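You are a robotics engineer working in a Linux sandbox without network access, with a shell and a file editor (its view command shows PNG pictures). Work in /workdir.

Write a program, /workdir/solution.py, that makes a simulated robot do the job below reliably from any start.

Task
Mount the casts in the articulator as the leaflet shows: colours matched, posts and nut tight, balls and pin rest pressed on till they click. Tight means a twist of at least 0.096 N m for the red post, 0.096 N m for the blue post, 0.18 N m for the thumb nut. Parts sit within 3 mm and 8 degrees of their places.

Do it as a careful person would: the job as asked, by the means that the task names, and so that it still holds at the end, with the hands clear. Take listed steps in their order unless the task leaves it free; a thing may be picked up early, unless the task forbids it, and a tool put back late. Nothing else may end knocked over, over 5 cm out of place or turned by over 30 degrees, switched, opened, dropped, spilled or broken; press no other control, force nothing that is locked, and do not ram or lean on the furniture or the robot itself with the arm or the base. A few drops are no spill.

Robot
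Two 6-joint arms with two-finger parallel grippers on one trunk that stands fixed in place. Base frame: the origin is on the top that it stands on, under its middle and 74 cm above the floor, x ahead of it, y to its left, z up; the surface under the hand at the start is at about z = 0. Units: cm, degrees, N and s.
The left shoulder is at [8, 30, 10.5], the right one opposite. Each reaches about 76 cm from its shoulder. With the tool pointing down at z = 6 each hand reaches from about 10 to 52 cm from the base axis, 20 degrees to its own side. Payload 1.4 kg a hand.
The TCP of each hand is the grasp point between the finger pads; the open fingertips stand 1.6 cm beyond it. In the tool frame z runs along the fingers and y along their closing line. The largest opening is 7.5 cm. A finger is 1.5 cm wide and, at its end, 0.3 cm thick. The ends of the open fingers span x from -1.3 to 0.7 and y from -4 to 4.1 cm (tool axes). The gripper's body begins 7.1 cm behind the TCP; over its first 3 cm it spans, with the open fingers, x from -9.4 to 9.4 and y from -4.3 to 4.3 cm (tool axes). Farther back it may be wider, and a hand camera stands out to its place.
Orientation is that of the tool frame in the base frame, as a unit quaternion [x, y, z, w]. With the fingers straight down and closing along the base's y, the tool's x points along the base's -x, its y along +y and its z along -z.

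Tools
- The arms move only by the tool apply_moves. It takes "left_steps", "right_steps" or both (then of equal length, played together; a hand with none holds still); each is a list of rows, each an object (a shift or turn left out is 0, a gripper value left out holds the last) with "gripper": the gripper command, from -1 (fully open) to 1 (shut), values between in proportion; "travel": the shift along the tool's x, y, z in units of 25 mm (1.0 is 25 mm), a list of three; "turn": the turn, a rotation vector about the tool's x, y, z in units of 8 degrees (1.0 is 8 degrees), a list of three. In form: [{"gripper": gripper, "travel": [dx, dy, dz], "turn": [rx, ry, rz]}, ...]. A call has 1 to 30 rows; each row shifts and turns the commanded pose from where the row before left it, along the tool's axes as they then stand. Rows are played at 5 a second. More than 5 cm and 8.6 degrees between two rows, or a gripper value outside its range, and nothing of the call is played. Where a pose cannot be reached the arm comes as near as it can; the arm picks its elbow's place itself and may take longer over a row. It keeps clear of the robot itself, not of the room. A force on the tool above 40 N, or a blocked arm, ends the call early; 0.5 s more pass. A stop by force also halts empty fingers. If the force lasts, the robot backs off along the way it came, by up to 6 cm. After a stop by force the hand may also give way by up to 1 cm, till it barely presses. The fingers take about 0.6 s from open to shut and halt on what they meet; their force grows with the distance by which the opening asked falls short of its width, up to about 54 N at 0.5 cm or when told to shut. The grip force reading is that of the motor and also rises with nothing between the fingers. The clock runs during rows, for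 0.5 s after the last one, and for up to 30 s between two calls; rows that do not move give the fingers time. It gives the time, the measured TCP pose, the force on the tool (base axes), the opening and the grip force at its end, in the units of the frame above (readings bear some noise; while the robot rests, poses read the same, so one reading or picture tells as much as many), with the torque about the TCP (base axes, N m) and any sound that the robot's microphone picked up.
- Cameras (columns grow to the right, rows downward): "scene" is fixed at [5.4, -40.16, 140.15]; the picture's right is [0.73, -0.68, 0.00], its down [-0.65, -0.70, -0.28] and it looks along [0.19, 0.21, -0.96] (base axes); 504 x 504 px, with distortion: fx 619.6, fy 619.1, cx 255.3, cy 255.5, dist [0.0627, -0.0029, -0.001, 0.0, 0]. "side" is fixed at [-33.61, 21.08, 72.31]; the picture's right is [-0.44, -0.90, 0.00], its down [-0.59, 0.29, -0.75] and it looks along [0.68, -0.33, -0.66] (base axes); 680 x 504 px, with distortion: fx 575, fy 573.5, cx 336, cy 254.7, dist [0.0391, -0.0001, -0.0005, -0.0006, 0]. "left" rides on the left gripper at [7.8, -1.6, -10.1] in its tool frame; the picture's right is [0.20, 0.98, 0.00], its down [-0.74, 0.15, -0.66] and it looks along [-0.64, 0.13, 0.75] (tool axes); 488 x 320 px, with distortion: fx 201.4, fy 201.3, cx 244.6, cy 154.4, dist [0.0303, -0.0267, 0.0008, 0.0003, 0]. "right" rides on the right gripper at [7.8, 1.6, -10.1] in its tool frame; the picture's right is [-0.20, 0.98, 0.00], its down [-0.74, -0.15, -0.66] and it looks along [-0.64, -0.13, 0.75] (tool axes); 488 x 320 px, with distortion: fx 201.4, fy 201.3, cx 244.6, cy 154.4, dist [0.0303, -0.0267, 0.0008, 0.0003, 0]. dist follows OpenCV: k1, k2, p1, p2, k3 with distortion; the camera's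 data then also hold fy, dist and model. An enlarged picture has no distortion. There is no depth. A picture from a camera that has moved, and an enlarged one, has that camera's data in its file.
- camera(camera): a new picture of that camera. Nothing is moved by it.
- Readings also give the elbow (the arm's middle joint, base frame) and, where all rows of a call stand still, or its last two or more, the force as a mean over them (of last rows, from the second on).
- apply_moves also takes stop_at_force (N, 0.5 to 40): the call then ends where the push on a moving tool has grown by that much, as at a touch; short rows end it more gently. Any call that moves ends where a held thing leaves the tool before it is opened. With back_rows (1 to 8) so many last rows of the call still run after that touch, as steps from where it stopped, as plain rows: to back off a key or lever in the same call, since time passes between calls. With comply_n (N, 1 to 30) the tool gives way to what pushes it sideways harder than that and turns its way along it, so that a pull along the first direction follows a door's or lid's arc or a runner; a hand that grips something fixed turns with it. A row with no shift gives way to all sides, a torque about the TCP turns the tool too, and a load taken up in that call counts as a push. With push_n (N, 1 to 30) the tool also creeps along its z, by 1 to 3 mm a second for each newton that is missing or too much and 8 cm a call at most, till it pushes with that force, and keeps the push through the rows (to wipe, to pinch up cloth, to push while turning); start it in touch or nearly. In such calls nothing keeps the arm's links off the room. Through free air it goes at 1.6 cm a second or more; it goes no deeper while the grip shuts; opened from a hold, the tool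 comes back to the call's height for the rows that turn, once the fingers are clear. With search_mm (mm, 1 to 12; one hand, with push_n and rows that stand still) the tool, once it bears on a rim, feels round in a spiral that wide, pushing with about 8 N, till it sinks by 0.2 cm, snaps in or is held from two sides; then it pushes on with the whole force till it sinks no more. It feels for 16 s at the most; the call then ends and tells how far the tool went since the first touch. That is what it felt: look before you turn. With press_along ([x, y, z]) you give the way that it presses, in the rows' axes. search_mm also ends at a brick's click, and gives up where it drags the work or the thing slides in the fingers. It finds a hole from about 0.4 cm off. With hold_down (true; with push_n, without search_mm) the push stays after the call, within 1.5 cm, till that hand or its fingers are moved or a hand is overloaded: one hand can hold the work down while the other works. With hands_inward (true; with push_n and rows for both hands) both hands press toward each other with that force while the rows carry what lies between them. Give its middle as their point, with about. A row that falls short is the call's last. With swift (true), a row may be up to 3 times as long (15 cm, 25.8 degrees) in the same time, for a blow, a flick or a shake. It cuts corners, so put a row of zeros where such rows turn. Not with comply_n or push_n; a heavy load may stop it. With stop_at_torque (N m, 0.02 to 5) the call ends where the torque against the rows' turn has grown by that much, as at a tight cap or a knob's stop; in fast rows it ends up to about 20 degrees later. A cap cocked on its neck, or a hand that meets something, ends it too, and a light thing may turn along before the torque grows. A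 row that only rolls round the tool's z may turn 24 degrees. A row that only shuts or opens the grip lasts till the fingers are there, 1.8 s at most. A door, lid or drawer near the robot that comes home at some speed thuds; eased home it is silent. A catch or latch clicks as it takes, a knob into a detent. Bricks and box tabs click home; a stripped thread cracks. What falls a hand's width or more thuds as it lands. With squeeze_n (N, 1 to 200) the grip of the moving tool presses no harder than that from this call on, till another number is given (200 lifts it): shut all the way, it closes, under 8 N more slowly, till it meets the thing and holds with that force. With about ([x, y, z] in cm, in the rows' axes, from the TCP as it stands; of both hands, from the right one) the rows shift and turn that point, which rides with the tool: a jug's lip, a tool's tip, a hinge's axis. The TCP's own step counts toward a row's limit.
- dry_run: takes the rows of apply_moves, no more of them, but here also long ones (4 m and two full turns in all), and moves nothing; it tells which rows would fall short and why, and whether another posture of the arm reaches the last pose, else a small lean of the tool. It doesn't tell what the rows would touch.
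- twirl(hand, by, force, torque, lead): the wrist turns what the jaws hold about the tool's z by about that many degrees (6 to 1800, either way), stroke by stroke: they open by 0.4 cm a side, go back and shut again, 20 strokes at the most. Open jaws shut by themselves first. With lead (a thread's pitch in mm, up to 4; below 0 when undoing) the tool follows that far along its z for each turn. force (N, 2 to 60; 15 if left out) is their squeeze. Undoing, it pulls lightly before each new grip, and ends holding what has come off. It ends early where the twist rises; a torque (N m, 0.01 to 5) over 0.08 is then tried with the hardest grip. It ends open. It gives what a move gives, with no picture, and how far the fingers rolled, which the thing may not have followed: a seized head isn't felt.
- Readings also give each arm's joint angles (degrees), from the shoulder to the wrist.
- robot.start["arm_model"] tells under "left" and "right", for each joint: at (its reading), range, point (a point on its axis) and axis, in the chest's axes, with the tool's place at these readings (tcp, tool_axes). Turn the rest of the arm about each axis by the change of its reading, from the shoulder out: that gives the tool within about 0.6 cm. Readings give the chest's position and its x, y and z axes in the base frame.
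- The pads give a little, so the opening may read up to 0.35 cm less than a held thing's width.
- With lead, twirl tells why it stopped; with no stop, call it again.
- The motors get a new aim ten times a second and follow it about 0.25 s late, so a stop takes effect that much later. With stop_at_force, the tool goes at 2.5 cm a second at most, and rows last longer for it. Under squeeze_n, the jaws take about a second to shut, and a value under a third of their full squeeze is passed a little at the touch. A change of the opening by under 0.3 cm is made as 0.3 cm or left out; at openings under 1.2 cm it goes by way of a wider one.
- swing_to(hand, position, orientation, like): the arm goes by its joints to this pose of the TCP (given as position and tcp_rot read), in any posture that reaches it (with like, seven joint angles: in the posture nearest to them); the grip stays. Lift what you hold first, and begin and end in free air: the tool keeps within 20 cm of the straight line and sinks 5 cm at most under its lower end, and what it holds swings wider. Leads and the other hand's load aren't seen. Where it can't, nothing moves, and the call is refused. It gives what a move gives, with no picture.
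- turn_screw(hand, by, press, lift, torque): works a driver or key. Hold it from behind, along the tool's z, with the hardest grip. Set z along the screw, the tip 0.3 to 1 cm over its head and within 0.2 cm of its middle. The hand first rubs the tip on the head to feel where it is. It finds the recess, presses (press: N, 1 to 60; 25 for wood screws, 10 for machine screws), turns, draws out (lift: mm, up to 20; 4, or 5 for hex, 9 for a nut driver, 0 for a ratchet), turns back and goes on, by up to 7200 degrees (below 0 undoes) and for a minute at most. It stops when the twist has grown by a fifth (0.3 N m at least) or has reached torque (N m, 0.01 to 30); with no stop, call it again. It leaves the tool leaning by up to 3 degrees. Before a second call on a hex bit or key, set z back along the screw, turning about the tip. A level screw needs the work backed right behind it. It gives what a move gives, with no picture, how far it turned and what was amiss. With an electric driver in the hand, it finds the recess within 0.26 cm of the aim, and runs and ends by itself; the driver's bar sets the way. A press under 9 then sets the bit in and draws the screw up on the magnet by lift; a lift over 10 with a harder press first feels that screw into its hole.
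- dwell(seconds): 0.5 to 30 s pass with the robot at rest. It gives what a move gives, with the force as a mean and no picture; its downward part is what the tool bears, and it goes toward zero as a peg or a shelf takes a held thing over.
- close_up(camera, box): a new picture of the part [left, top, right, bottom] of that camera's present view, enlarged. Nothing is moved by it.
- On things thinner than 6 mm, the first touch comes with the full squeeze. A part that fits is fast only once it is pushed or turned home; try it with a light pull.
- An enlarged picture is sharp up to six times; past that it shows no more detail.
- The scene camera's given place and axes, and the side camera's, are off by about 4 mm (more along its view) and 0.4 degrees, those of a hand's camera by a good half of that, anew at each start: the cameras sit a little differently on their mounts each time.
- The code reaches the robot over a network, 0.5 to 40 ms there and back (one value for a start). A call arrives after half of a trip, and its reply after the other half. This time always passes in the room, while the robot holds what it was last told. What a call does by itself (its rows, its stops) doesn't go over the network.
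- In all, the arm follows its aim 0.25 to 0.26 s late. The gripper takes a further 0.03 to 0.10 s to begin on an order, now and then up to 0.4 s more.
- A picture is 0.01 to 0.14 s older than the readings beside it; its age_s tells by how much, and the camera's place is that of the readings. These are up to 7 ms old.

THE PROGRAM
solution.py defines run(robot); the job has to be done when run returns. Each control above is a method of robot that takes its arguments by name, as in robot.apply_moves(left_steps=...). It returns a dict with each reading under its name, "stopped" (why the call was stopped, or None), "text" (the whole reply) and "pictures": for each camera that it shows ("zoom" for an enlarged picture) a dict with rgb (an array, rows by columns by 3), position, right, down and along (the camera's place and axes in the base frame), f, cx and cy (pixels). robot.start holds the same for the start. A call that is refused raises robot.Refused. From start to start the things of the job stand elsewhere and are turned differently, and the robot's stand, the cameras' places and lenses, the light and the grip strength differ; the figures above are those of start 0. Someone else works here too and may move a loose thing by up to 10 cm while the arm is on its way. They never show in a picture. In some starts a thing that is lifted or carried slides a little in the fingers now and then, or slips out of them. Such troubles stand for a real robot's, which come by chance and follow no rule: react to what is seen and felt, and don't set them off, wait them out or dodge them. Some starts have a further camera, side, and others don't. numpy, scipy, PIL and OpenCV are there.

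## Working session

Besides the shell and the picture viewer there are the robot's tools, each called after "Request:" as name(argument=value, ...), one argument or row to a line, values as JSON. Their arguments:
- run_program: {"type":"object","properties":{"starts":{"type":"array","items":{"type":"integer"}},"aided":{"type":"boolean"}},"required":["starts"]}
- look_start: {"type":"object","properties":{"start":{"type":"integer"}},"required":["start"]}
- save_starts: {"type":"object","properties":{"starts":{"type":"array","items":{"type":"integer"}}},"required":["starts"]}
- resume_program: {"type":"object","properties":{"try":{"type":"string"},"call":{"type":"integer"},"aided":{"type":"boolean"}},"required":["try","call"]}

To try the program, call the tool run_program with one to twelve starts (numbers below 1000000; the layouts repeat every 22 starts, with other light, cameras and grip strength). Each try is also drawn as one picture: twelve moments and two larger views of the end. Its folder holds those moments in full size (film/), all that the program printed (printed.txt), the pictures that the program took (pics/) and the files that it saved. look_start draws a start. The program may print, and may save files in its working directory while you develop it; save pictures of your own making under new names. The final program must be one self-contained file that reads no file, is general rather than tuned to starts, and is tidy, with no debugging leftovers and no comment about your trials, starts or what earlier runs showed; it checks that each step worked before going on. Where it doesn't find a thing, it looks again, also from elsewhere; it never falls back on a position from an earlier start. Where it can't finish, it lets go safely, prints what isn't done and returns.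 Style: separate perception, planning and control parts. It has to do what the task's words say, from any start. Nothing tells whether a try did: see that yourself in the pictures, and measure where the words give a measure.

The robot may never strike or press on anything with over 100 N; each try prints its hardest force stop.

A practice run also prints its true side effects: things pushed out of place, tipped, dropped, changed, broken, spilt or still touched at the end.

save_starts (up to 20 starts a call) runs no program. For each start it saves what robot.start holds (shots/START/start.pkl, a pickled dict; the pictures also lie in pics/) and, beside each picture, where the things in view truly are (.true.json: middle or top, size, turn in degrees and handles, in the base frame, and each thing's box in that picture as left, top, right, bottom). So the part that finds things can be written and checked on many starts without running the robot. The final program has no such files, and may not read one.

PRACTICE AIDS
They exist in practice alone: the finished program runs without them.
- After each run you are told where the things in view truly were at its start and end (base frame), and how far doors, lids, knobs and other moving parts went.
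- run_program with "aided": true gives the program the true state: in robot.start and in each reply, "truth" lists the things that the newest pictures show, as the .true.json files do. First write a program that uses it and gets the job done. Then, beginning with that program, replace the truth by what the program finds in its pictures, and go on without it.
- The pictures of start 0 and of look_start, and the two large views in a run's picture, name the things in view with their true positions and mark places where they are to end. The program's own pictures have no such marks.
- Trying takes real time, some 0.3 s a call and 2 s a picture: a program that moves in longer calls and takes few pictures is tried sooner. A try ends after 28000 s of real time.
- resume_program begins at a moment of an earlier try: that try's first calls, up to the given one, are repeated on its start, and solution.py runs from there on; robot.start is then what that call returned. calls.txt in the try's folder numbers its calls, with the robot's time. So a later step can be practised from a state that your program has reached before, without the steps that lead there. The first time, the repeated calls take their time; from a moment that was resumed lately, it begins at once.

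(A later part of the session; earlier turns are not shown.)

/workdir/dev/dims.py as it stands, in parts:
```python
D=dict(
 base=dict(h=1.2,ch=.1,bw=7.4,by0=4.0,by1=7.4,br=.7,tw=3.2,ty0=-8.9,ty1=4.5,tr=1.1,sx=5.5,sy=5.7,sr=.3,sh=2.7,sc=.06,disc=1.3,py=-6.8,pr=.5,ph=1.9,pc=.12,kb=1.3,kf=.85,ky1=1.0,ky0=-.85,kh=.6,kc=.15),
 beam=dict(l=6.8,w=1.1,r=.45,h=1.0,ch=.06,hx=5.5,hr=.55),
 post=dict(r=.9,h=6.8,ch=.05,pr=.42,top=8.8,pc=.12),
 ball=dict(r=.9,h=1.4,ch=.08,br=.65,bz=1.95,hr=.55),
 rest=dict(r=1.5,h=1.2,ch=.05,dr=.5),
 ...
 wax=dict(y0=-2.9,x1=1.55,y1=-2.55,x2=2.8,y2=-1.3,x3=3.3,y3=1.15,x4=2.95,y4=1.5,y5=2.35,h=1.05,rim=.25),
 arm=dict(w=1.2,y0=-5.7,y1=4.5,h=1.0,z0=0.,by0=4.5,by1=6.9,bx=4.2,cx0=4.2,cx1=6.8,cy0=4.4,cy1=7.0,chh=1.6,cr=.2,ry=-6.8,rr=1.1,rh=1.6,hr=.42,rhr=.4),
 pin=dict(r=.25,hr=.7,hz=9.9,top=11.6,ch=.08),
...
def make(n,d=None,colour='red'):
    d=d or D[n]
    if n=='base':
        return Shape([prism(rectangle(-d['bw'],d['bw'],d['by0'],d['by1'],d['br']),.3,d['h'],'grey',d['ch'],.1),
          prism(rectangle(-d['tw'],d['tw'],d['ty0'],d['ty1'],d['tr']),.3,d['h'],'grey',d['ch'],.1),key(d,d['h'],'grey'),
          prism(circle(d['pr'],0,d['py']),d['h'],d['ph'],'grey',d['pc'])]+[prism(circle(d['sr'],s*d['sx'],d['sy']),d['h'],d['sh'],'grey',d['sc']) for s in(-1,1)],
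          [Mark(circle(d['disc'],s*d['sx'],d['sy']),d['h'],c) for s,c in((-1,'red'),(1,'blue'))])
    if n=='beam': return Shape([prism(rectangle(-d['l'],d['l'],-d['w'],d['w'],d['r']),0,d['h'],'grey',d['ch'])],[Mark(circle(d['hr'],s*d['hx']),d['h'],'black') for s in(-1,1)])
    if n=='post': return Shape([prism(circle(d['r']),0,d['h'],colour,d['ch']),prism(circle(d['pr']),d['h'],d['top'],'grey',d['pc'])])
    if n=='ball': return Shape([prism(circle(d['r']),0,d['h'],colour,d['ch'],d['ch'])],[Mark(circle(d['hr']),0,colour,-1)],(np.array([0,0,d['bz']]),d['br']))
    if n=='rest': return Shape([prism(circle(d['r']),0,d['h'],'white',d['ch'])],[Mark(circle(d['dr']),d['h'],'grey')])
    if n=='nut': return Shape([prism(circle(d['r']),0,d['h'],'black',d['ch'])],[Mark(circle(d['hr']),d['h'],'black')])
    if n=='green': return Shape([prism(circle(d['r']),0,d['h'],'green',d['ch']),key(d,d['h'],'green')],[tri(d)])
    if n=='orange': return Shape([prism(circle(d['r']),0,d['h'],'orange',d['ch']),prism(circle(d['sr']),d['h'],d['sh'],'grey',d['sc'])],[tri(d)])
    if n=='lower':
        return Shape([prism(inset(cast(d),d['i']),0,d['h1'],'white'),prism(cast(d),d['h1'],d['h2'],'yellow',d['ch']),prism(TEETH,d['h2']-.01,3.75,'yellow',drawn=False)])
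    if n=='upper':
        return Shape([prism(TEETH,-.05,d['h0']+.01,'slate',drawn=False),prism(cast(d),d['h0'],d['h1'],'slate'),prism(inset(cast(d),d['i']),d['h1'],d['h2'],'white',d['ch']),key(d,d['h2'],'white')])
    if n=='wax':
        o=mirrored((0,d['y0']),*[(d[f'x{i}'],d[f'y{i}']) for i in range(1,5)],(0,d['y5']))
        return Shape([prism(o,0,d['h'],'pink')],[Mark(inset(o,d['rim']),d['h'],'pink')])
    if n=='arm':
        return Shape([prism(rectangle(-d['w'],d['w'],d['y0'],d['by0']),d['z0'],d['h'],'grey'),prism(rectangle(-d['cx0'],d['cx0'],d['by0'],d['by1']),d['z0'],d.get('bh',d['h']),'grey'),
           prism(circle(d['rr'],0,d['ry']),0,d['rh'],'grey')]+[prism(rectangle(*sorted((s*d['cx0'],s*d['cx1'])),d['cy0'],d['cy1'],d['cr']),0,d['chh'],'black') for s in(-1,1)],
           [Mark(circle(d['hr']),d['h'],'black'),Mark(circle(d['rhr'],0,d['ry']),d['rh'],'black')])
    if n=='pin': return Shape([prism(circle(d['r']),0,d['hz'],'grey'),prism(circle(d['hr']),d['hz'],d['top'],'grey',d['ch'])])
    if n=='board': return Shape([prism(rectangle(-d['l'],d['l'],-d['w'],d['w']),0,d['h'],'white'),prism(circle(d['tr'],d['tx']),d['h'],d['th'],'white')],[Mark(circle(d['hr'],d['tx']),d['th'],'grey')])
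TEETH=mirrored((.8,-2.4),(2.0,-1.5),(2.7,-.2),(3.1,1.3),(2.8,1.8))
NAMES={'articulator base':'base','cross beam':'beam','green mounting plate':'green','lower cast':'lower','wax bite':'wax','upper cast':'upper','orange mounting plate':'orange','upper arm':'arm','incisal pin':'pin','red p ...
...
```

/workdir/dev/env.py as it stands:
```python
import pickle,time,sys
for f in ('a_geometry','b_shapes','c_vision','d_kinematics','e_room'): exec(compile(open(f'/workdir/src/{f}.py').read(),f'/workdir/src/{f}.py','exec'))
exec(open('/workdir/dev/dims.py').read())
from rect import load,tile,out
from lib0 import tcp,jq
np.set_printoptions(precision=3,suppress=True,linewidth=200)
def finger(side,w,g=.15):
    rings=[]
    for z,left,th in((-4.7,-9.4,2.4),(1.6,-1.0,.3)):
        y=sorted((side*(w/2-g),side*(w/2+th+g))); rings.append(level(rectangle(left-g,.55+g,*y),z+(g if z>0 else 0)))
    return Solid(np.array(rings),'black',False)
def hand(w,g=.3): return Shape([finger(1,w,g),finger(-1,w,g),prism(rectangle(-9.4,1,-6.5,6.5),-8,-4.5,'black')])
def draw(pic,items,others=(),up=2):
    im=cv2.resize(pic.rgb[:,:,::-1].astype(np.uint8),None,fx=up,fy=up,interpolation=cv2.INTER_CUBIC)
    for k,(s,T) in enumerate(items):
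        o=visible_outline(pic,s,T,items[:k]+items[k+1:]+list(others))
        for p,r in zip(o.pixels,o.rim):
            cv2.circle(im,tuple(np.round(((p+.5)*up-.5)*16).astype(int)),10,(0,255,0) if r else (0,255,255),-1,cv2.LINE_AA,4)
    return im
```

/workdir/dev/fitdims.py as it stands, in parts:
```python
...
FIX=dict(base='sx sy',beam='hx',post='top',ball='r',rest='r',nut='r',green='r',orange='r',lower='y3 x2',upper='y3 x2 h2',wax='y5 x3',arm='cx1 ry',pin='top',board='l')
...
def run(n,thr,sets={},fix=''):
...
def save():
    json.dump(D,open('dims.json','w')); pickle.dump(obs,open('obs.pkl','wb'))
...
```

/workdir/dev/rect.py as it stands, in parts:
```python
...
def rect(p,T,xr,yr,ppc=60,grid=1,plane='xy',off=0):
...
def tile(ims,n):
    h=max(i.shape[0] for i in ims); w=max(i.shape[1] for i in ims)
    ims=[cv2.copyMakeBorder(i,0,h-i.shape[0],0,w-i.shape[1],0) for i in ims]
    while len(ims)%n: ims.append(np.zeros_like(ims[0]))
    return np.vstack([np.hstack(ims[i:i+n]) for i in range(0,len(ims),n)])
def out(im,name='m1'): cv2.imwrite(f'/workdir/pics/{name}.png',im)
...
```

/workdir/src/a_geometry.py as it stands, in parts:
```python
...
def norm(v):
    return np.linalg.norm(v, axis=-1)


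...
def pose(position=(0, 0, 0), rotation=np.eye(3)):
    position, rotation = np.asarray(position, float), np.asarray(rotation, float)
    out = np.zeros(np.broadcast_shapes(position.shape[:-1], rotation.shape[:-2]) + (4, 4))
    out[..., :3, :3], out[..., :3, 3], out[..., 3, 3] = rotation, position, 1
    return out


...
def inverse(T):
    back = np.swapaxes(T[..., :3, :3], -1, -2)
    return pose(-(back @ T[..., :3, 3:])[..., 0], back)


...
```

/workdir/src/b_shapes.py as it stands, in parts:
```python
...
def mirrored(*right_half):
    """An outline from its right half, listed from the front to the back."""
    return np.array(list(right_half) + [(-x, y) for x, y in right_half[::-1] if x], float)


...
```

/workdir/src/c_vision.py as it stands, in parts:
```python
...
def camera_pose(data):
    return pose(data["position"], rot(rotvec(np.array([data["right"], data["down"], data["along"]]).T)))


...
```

View /workdir/pics/m1.png

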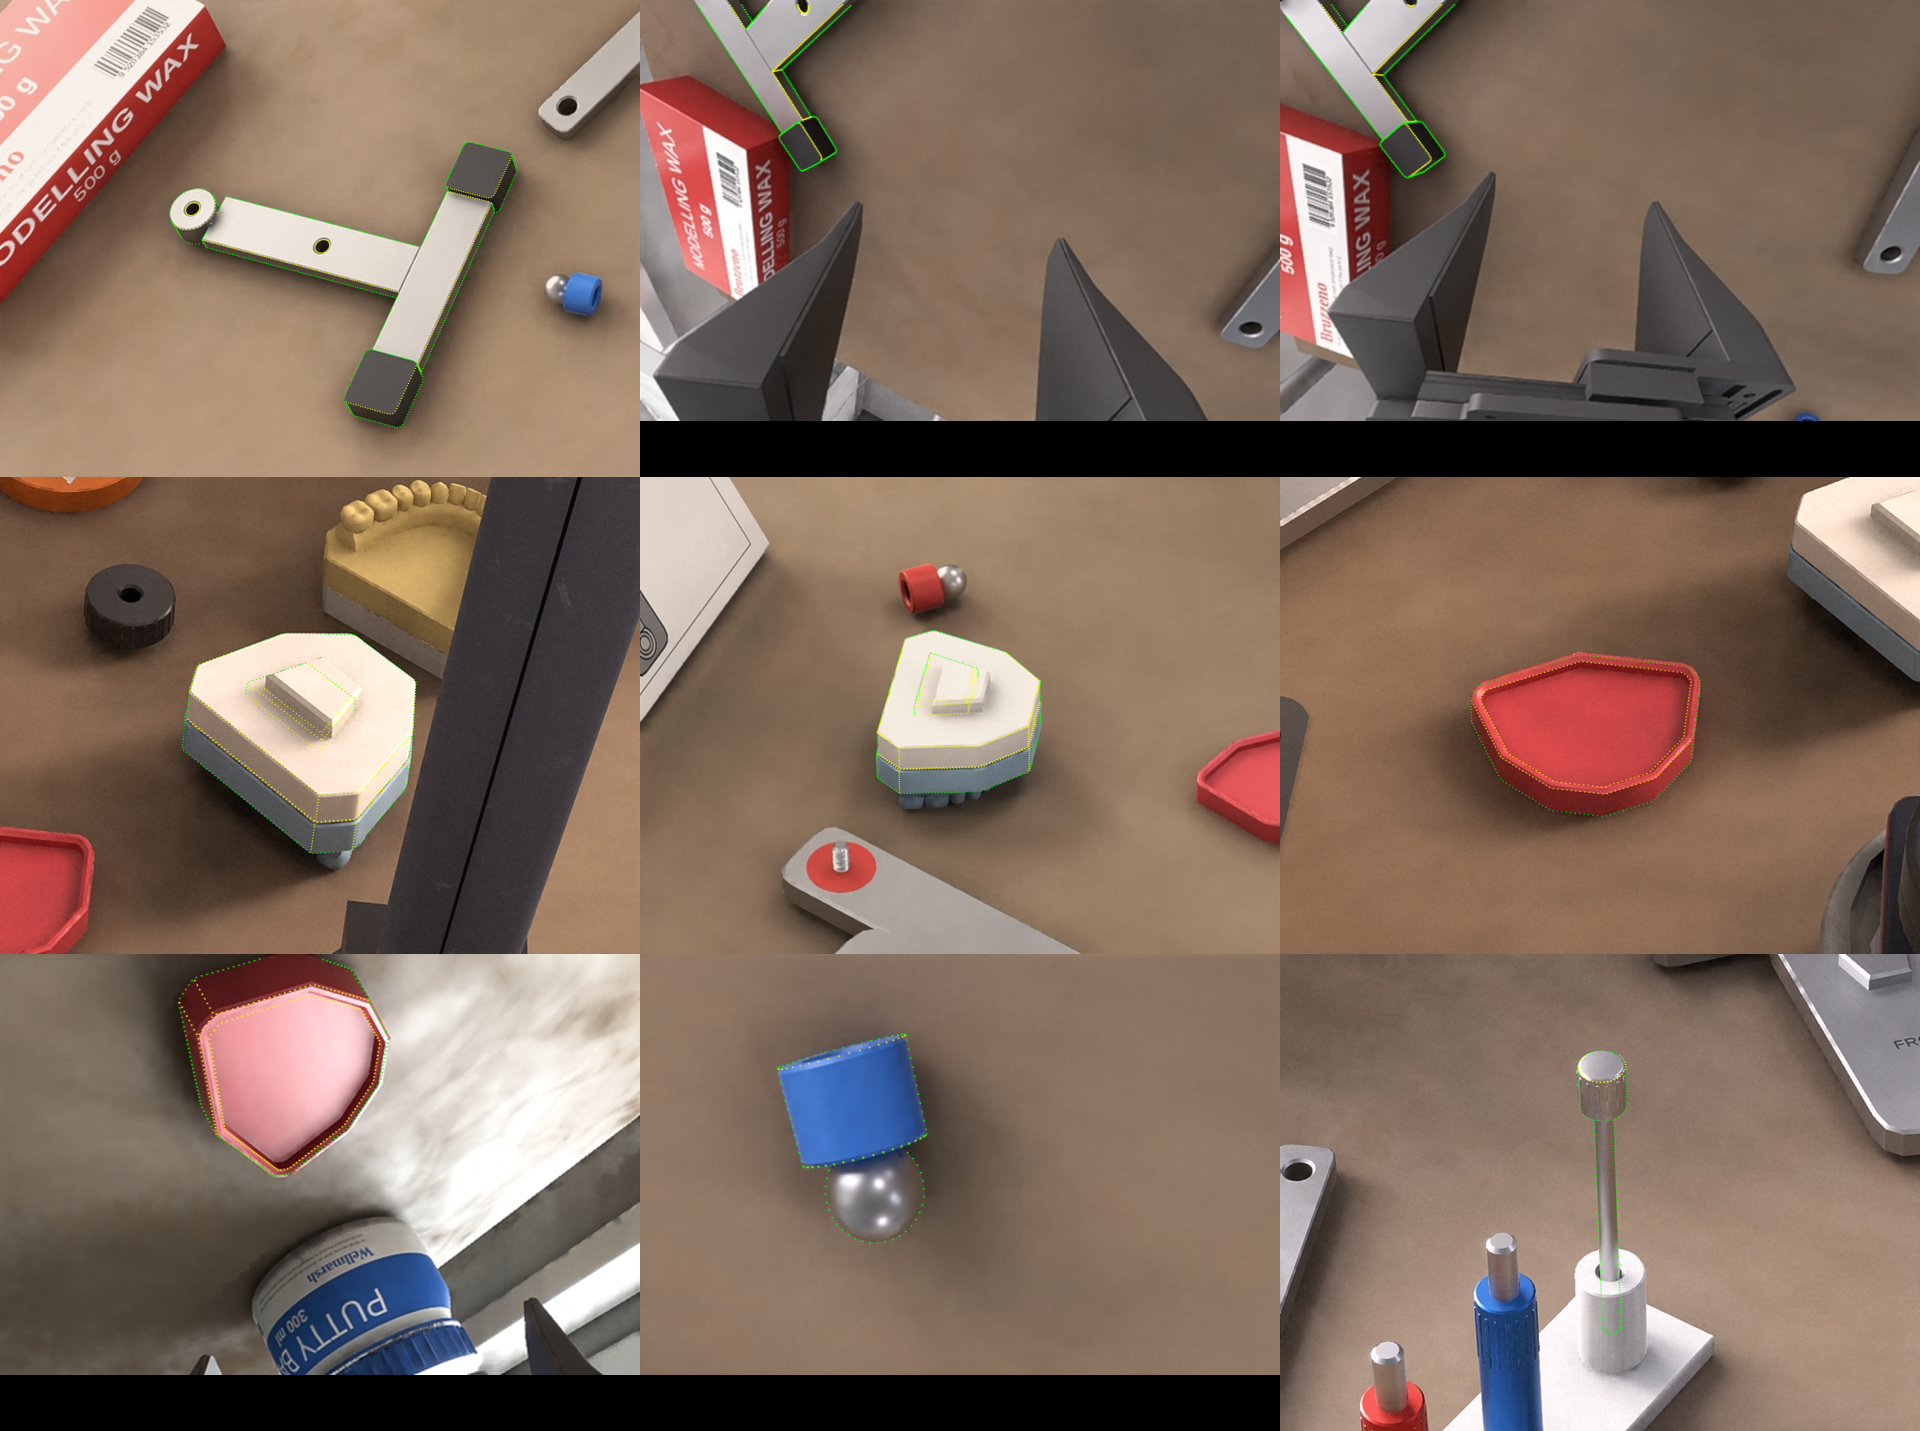

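```bash
cd /workdir/dev && python3 - <<'EOF'
s=open('dims.py').read()
s=s.replace("arm=dict(w=1.2,","arm=dict(bh=1.5,bz=.5,w=1.2,").replace("d['by0'],d['by1']),d['z0'],d.get('bh',d['h'])","d['by0'],d['by1']),d['bz'],d['bh']")
s=s.replace("TEETH=mirrored((.8,-2.4),(2.0,-1.5),(2.7,-.2),(3.1,1.3),(2.8,1.8))","TEETH=mirrored((.8,-2.1),(2.0,-1.2),(2.7,.2),(3.1,1.7),(2.8,2.2))")
open('dims.py','w').write(s)
EOF
cat > t4.py <<'EOF'
exec(open('fitdims.py').read().split("if __name__")[0])
K=dict(kb=1.35,kf=.85,ky1=.9,ky0=-.9,kh=.6,kc=.12)
FIX['upper']='h2 kb kf ky1 ky0 kh kc'; FIX['lower']='y3 x2 h2'; FIX['green']='r h';FIX['orange']='r h'; FIX['arm']='cx1 chh y1 bx'
for n in('upper','lower'):
    for k in ('y0','y1','y2','y3'): D[n][k]+=.42
for o in obs:
    if o['n'] in('upper','lower'): o['T']=o['T']@pose((0,-.42,0))
run('upper',.3,dict(K,ch=.05,i=.08),'ch')
run('lower',.5,dict(ch=.05,h2=2.3,y3=D['upper']['y3'],x2=D['upper']['x2']),'ch')
run('green',.5,dict(K,ch=.05,h=1.0),'ch')
run('orange',.5,dict(ch=.05,h=1.0,sc=.08),'ch sc')
run('arm',.5,dict(bh=1.5,chh=1.6,ry=-6.8,by0=4.6,by1=7.0,cy0=4.5,cy1=7.1,y0=-5.8,h=1.2,rh=1.6,z0=.3),'ry')
run('post',.5,dict(ch=.05,h=6.8),'ch')
run('ball',.5,dict(ch=.06,h=1.4,bz=1.9),'ch')
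run('rest',.5,dict(ch=.05,h=1.2),'ch')
run('nut',.5,dict(ch=.04,h=1.6),'ch')
run('beam',.5,dict(ch=.05,h=1.0),'ch')
run('wax',.5)
save()
EOF
python3 t4.py
```

```text
upper 16 m 0.7 x0=1.274 y0=-2.772 x1=2.629 y1=-1.186 x2=3.320 y2=1.792 x3=2.634 y3=2.773 h0=1.303 h1=2.613 i=0.019
lower 15 m 0.75 x0=1.267 y0=-2.804 x1=2.643 y1=-1.193 y2=1.746 x3=2.635 h1=1.202 i=0.084
green 13 m 0.76 kb=1.361 kf=0.855 ky1=0.900 ky0=-0.912 kh=0.610 kc=0.124 tw=0.416 ty1=-1.791 ty0=-2.520?
orange 14 m 0.79 sr=0.288 sh=3.000 tw=0.416 ty1=-1.789 ty0=-2.526?
arm 12 m 0.87 bh=1.180? bz=0.351? w=1.191 y0=-5.769? h=1.182? z0=0.365? by0=4.604? by1=6.955? cx0=4.231 cy0=4.514? cy1=7.060? cr=0.251? rr=1.076 rh=1.580? hr=0.349 rhr=0.338
post 22 m 0.78 r=0.891 h=6.795 pr=0.439 pc=0.122
ball 22 m 0.74 h=1.307 br=0.694 bz=1.888 hr=0.567
rest 11 m 0.86 h=1.137 dr=0.499
nut 12 m 0.7 h=1.494 hr=0.409
beam 12 m 0.77 l=6.849 w=1.119 r=0.548? h=0.937 hr=0.508
wax 13 m 0.75 y0=-2.739 x1=1.450 y1=-2.366? x2=2.698 y2=-1.138? y3=1.047? x4=3.040? y4=1.547 h=0.967 rim=0.242
```

```bash
cd /workdir/dev && cat > t4.py <<'EOF'
exec(open('fitdims.py').read().split("if __name__")[0])
from rect import rect
ims=[]
for n,z,ks in(('lower',3.55,(0,1)),('wax',.97,(0,)),('upper',3.7,(0,))):
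  O=[o for o in obs if o['n']==n]
  sc=[abs(inverse(o['T'])[2,3]/norm(o['T'][:3,3]))*(o['m']>.55) for o in O]
  for k in ks:
    o=O[np.argsort(sc)[::-1][k]]; W=camera_pose(o['pic'])@o['T']
    ims.append(rect(o['pic'],W,(-4,4),(-4,4),60,grid=.5,off=z))
out(tile(ims,4))
EOF
python3 t4.py
```

```text
(no output)
```

View /workdir/pics/m1.png

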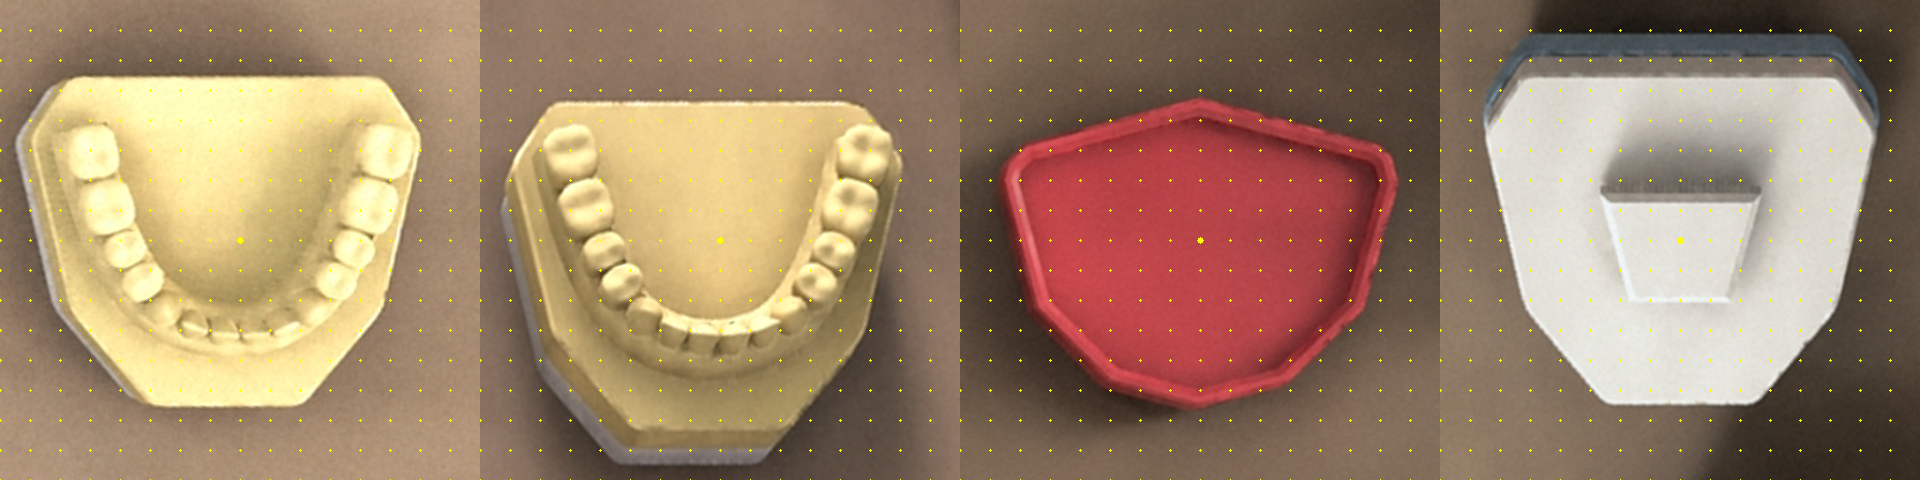

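```bash
cd /workdir && ls -la . src dev runs | head -100
```

```text
.:
total 40
drwxr-xr-x  8 agent agent 4096 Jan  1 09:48 .
drwxr-xr-x 22 root  root  4096 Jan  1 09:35 ..
drwxr-xr-x  3 agent agent 4096 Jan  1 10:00 dev
drwxr-xr-x  2 agent agent 4096 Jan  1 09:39 pics
drwxr-xr-x 11 agent agent 4096 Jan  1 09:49 runs
drwxr-xr-x 27 agent agent 4096 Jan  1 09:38 shots
-rw-r--r--  1 agent agent 1151 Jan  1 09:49 solution.py
drwxr-xr-x  2 agent agent 4096 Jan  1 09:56 src
drwxr-xr-x  3 agent agent 4096 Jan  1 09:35 start0

dev:
total 153112
drwxr-xr-x 3 agent agent      4096 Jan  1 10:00 .
drwxr-xr-x 8 agent agent      4096 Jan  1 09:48 ..
drwxr-xr-x 2 agent agent      4096 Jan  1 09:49 __pycache__
-rw-r--r-- 1 agent agent      3127 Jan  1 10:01 dims.json
-rw-r--r-- 1 agent agent      5015 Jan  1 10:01 dims.py
-rw-r--r-- 1 agent agent      1128 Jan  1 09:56 env.py
-rw-r--r-- 1 agent agent      2779 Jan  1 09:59 fitdims.py
-rw-r--r-- 1 agent agent      3844 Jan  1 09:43 lib0.py
-rw-r--r-- 1 agent agent      3411 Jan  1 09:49 lib1.py
-rw-r--r-- 1 agent agent      1890 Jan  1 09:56 mkobs.py
-rw-r--r-- 1 agent agent 156716988 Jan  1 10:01 obs.pkl
-rw-r--r-- 1 agent agent      1289 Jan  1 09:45 rect.py
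-rw-r--r-- 1 agent agent       373 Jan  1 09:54 t1.py
-rw-r--r-- 1 agent agent       652 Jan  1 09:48 t2.py
-rw-r--r-- 1 agent agent       838 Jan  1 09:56 t3.py
-rw-r--r-- 1 agent agent       429 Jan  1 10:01 t4.py
-rw-r--r-- 1 agent agent       497 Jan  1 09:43 ws.py

runs:
total 44
drwxr-xr-x 11 agent agent 4096 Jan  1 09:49 .
drwxr-xr-x  8 agent agent 4096 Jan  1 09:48 ..
drwxr-xr-x  4 agent agent 4096 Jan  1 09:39 003_start0
drwxr-xr-x  4 agent agent 4096 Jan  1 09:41 004_start1
drwxr-xr-x  4 agent agent 4096 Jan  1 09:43 005_start0
drwxr-xr-x  4 agent agent 4096 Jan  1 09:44 006_start15
drwxr-xr-x  4 agent agent 4096 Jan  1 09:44 006_start4
drwxr-xr-x  4 agent agent 4096 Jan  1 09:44 006_start9
drwxr-xr-x  4 agent agent 4096 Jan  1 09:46 007_start14
drwxr-xr-x  4 agent agent 4096 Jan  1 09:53 008_start1
drwxr-xr-x  4 agent agent 4096 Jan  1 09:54 008_start23

src:
total 44
drwxr-xr-x 2 agent agent 4096 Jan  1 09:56 .
drwxr-xr-x 8 agent agent 4096 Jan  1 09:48 ..
-rw-r--r-- 1 agent agent 3231 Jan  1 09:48 a_geometry.py
-rw-r--r-- 1 agent agent 7693 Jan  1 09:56 b_shapes.py
-rw-r--r-- 1 agent agent 9142 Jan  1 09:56 c_vision.py
-rw-r--r-- 1 agent agent 3305 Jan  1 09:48 d_kinematics.py
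-rw-r--r-- 1 agent agent 5626 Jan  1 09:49 e_room.py
```

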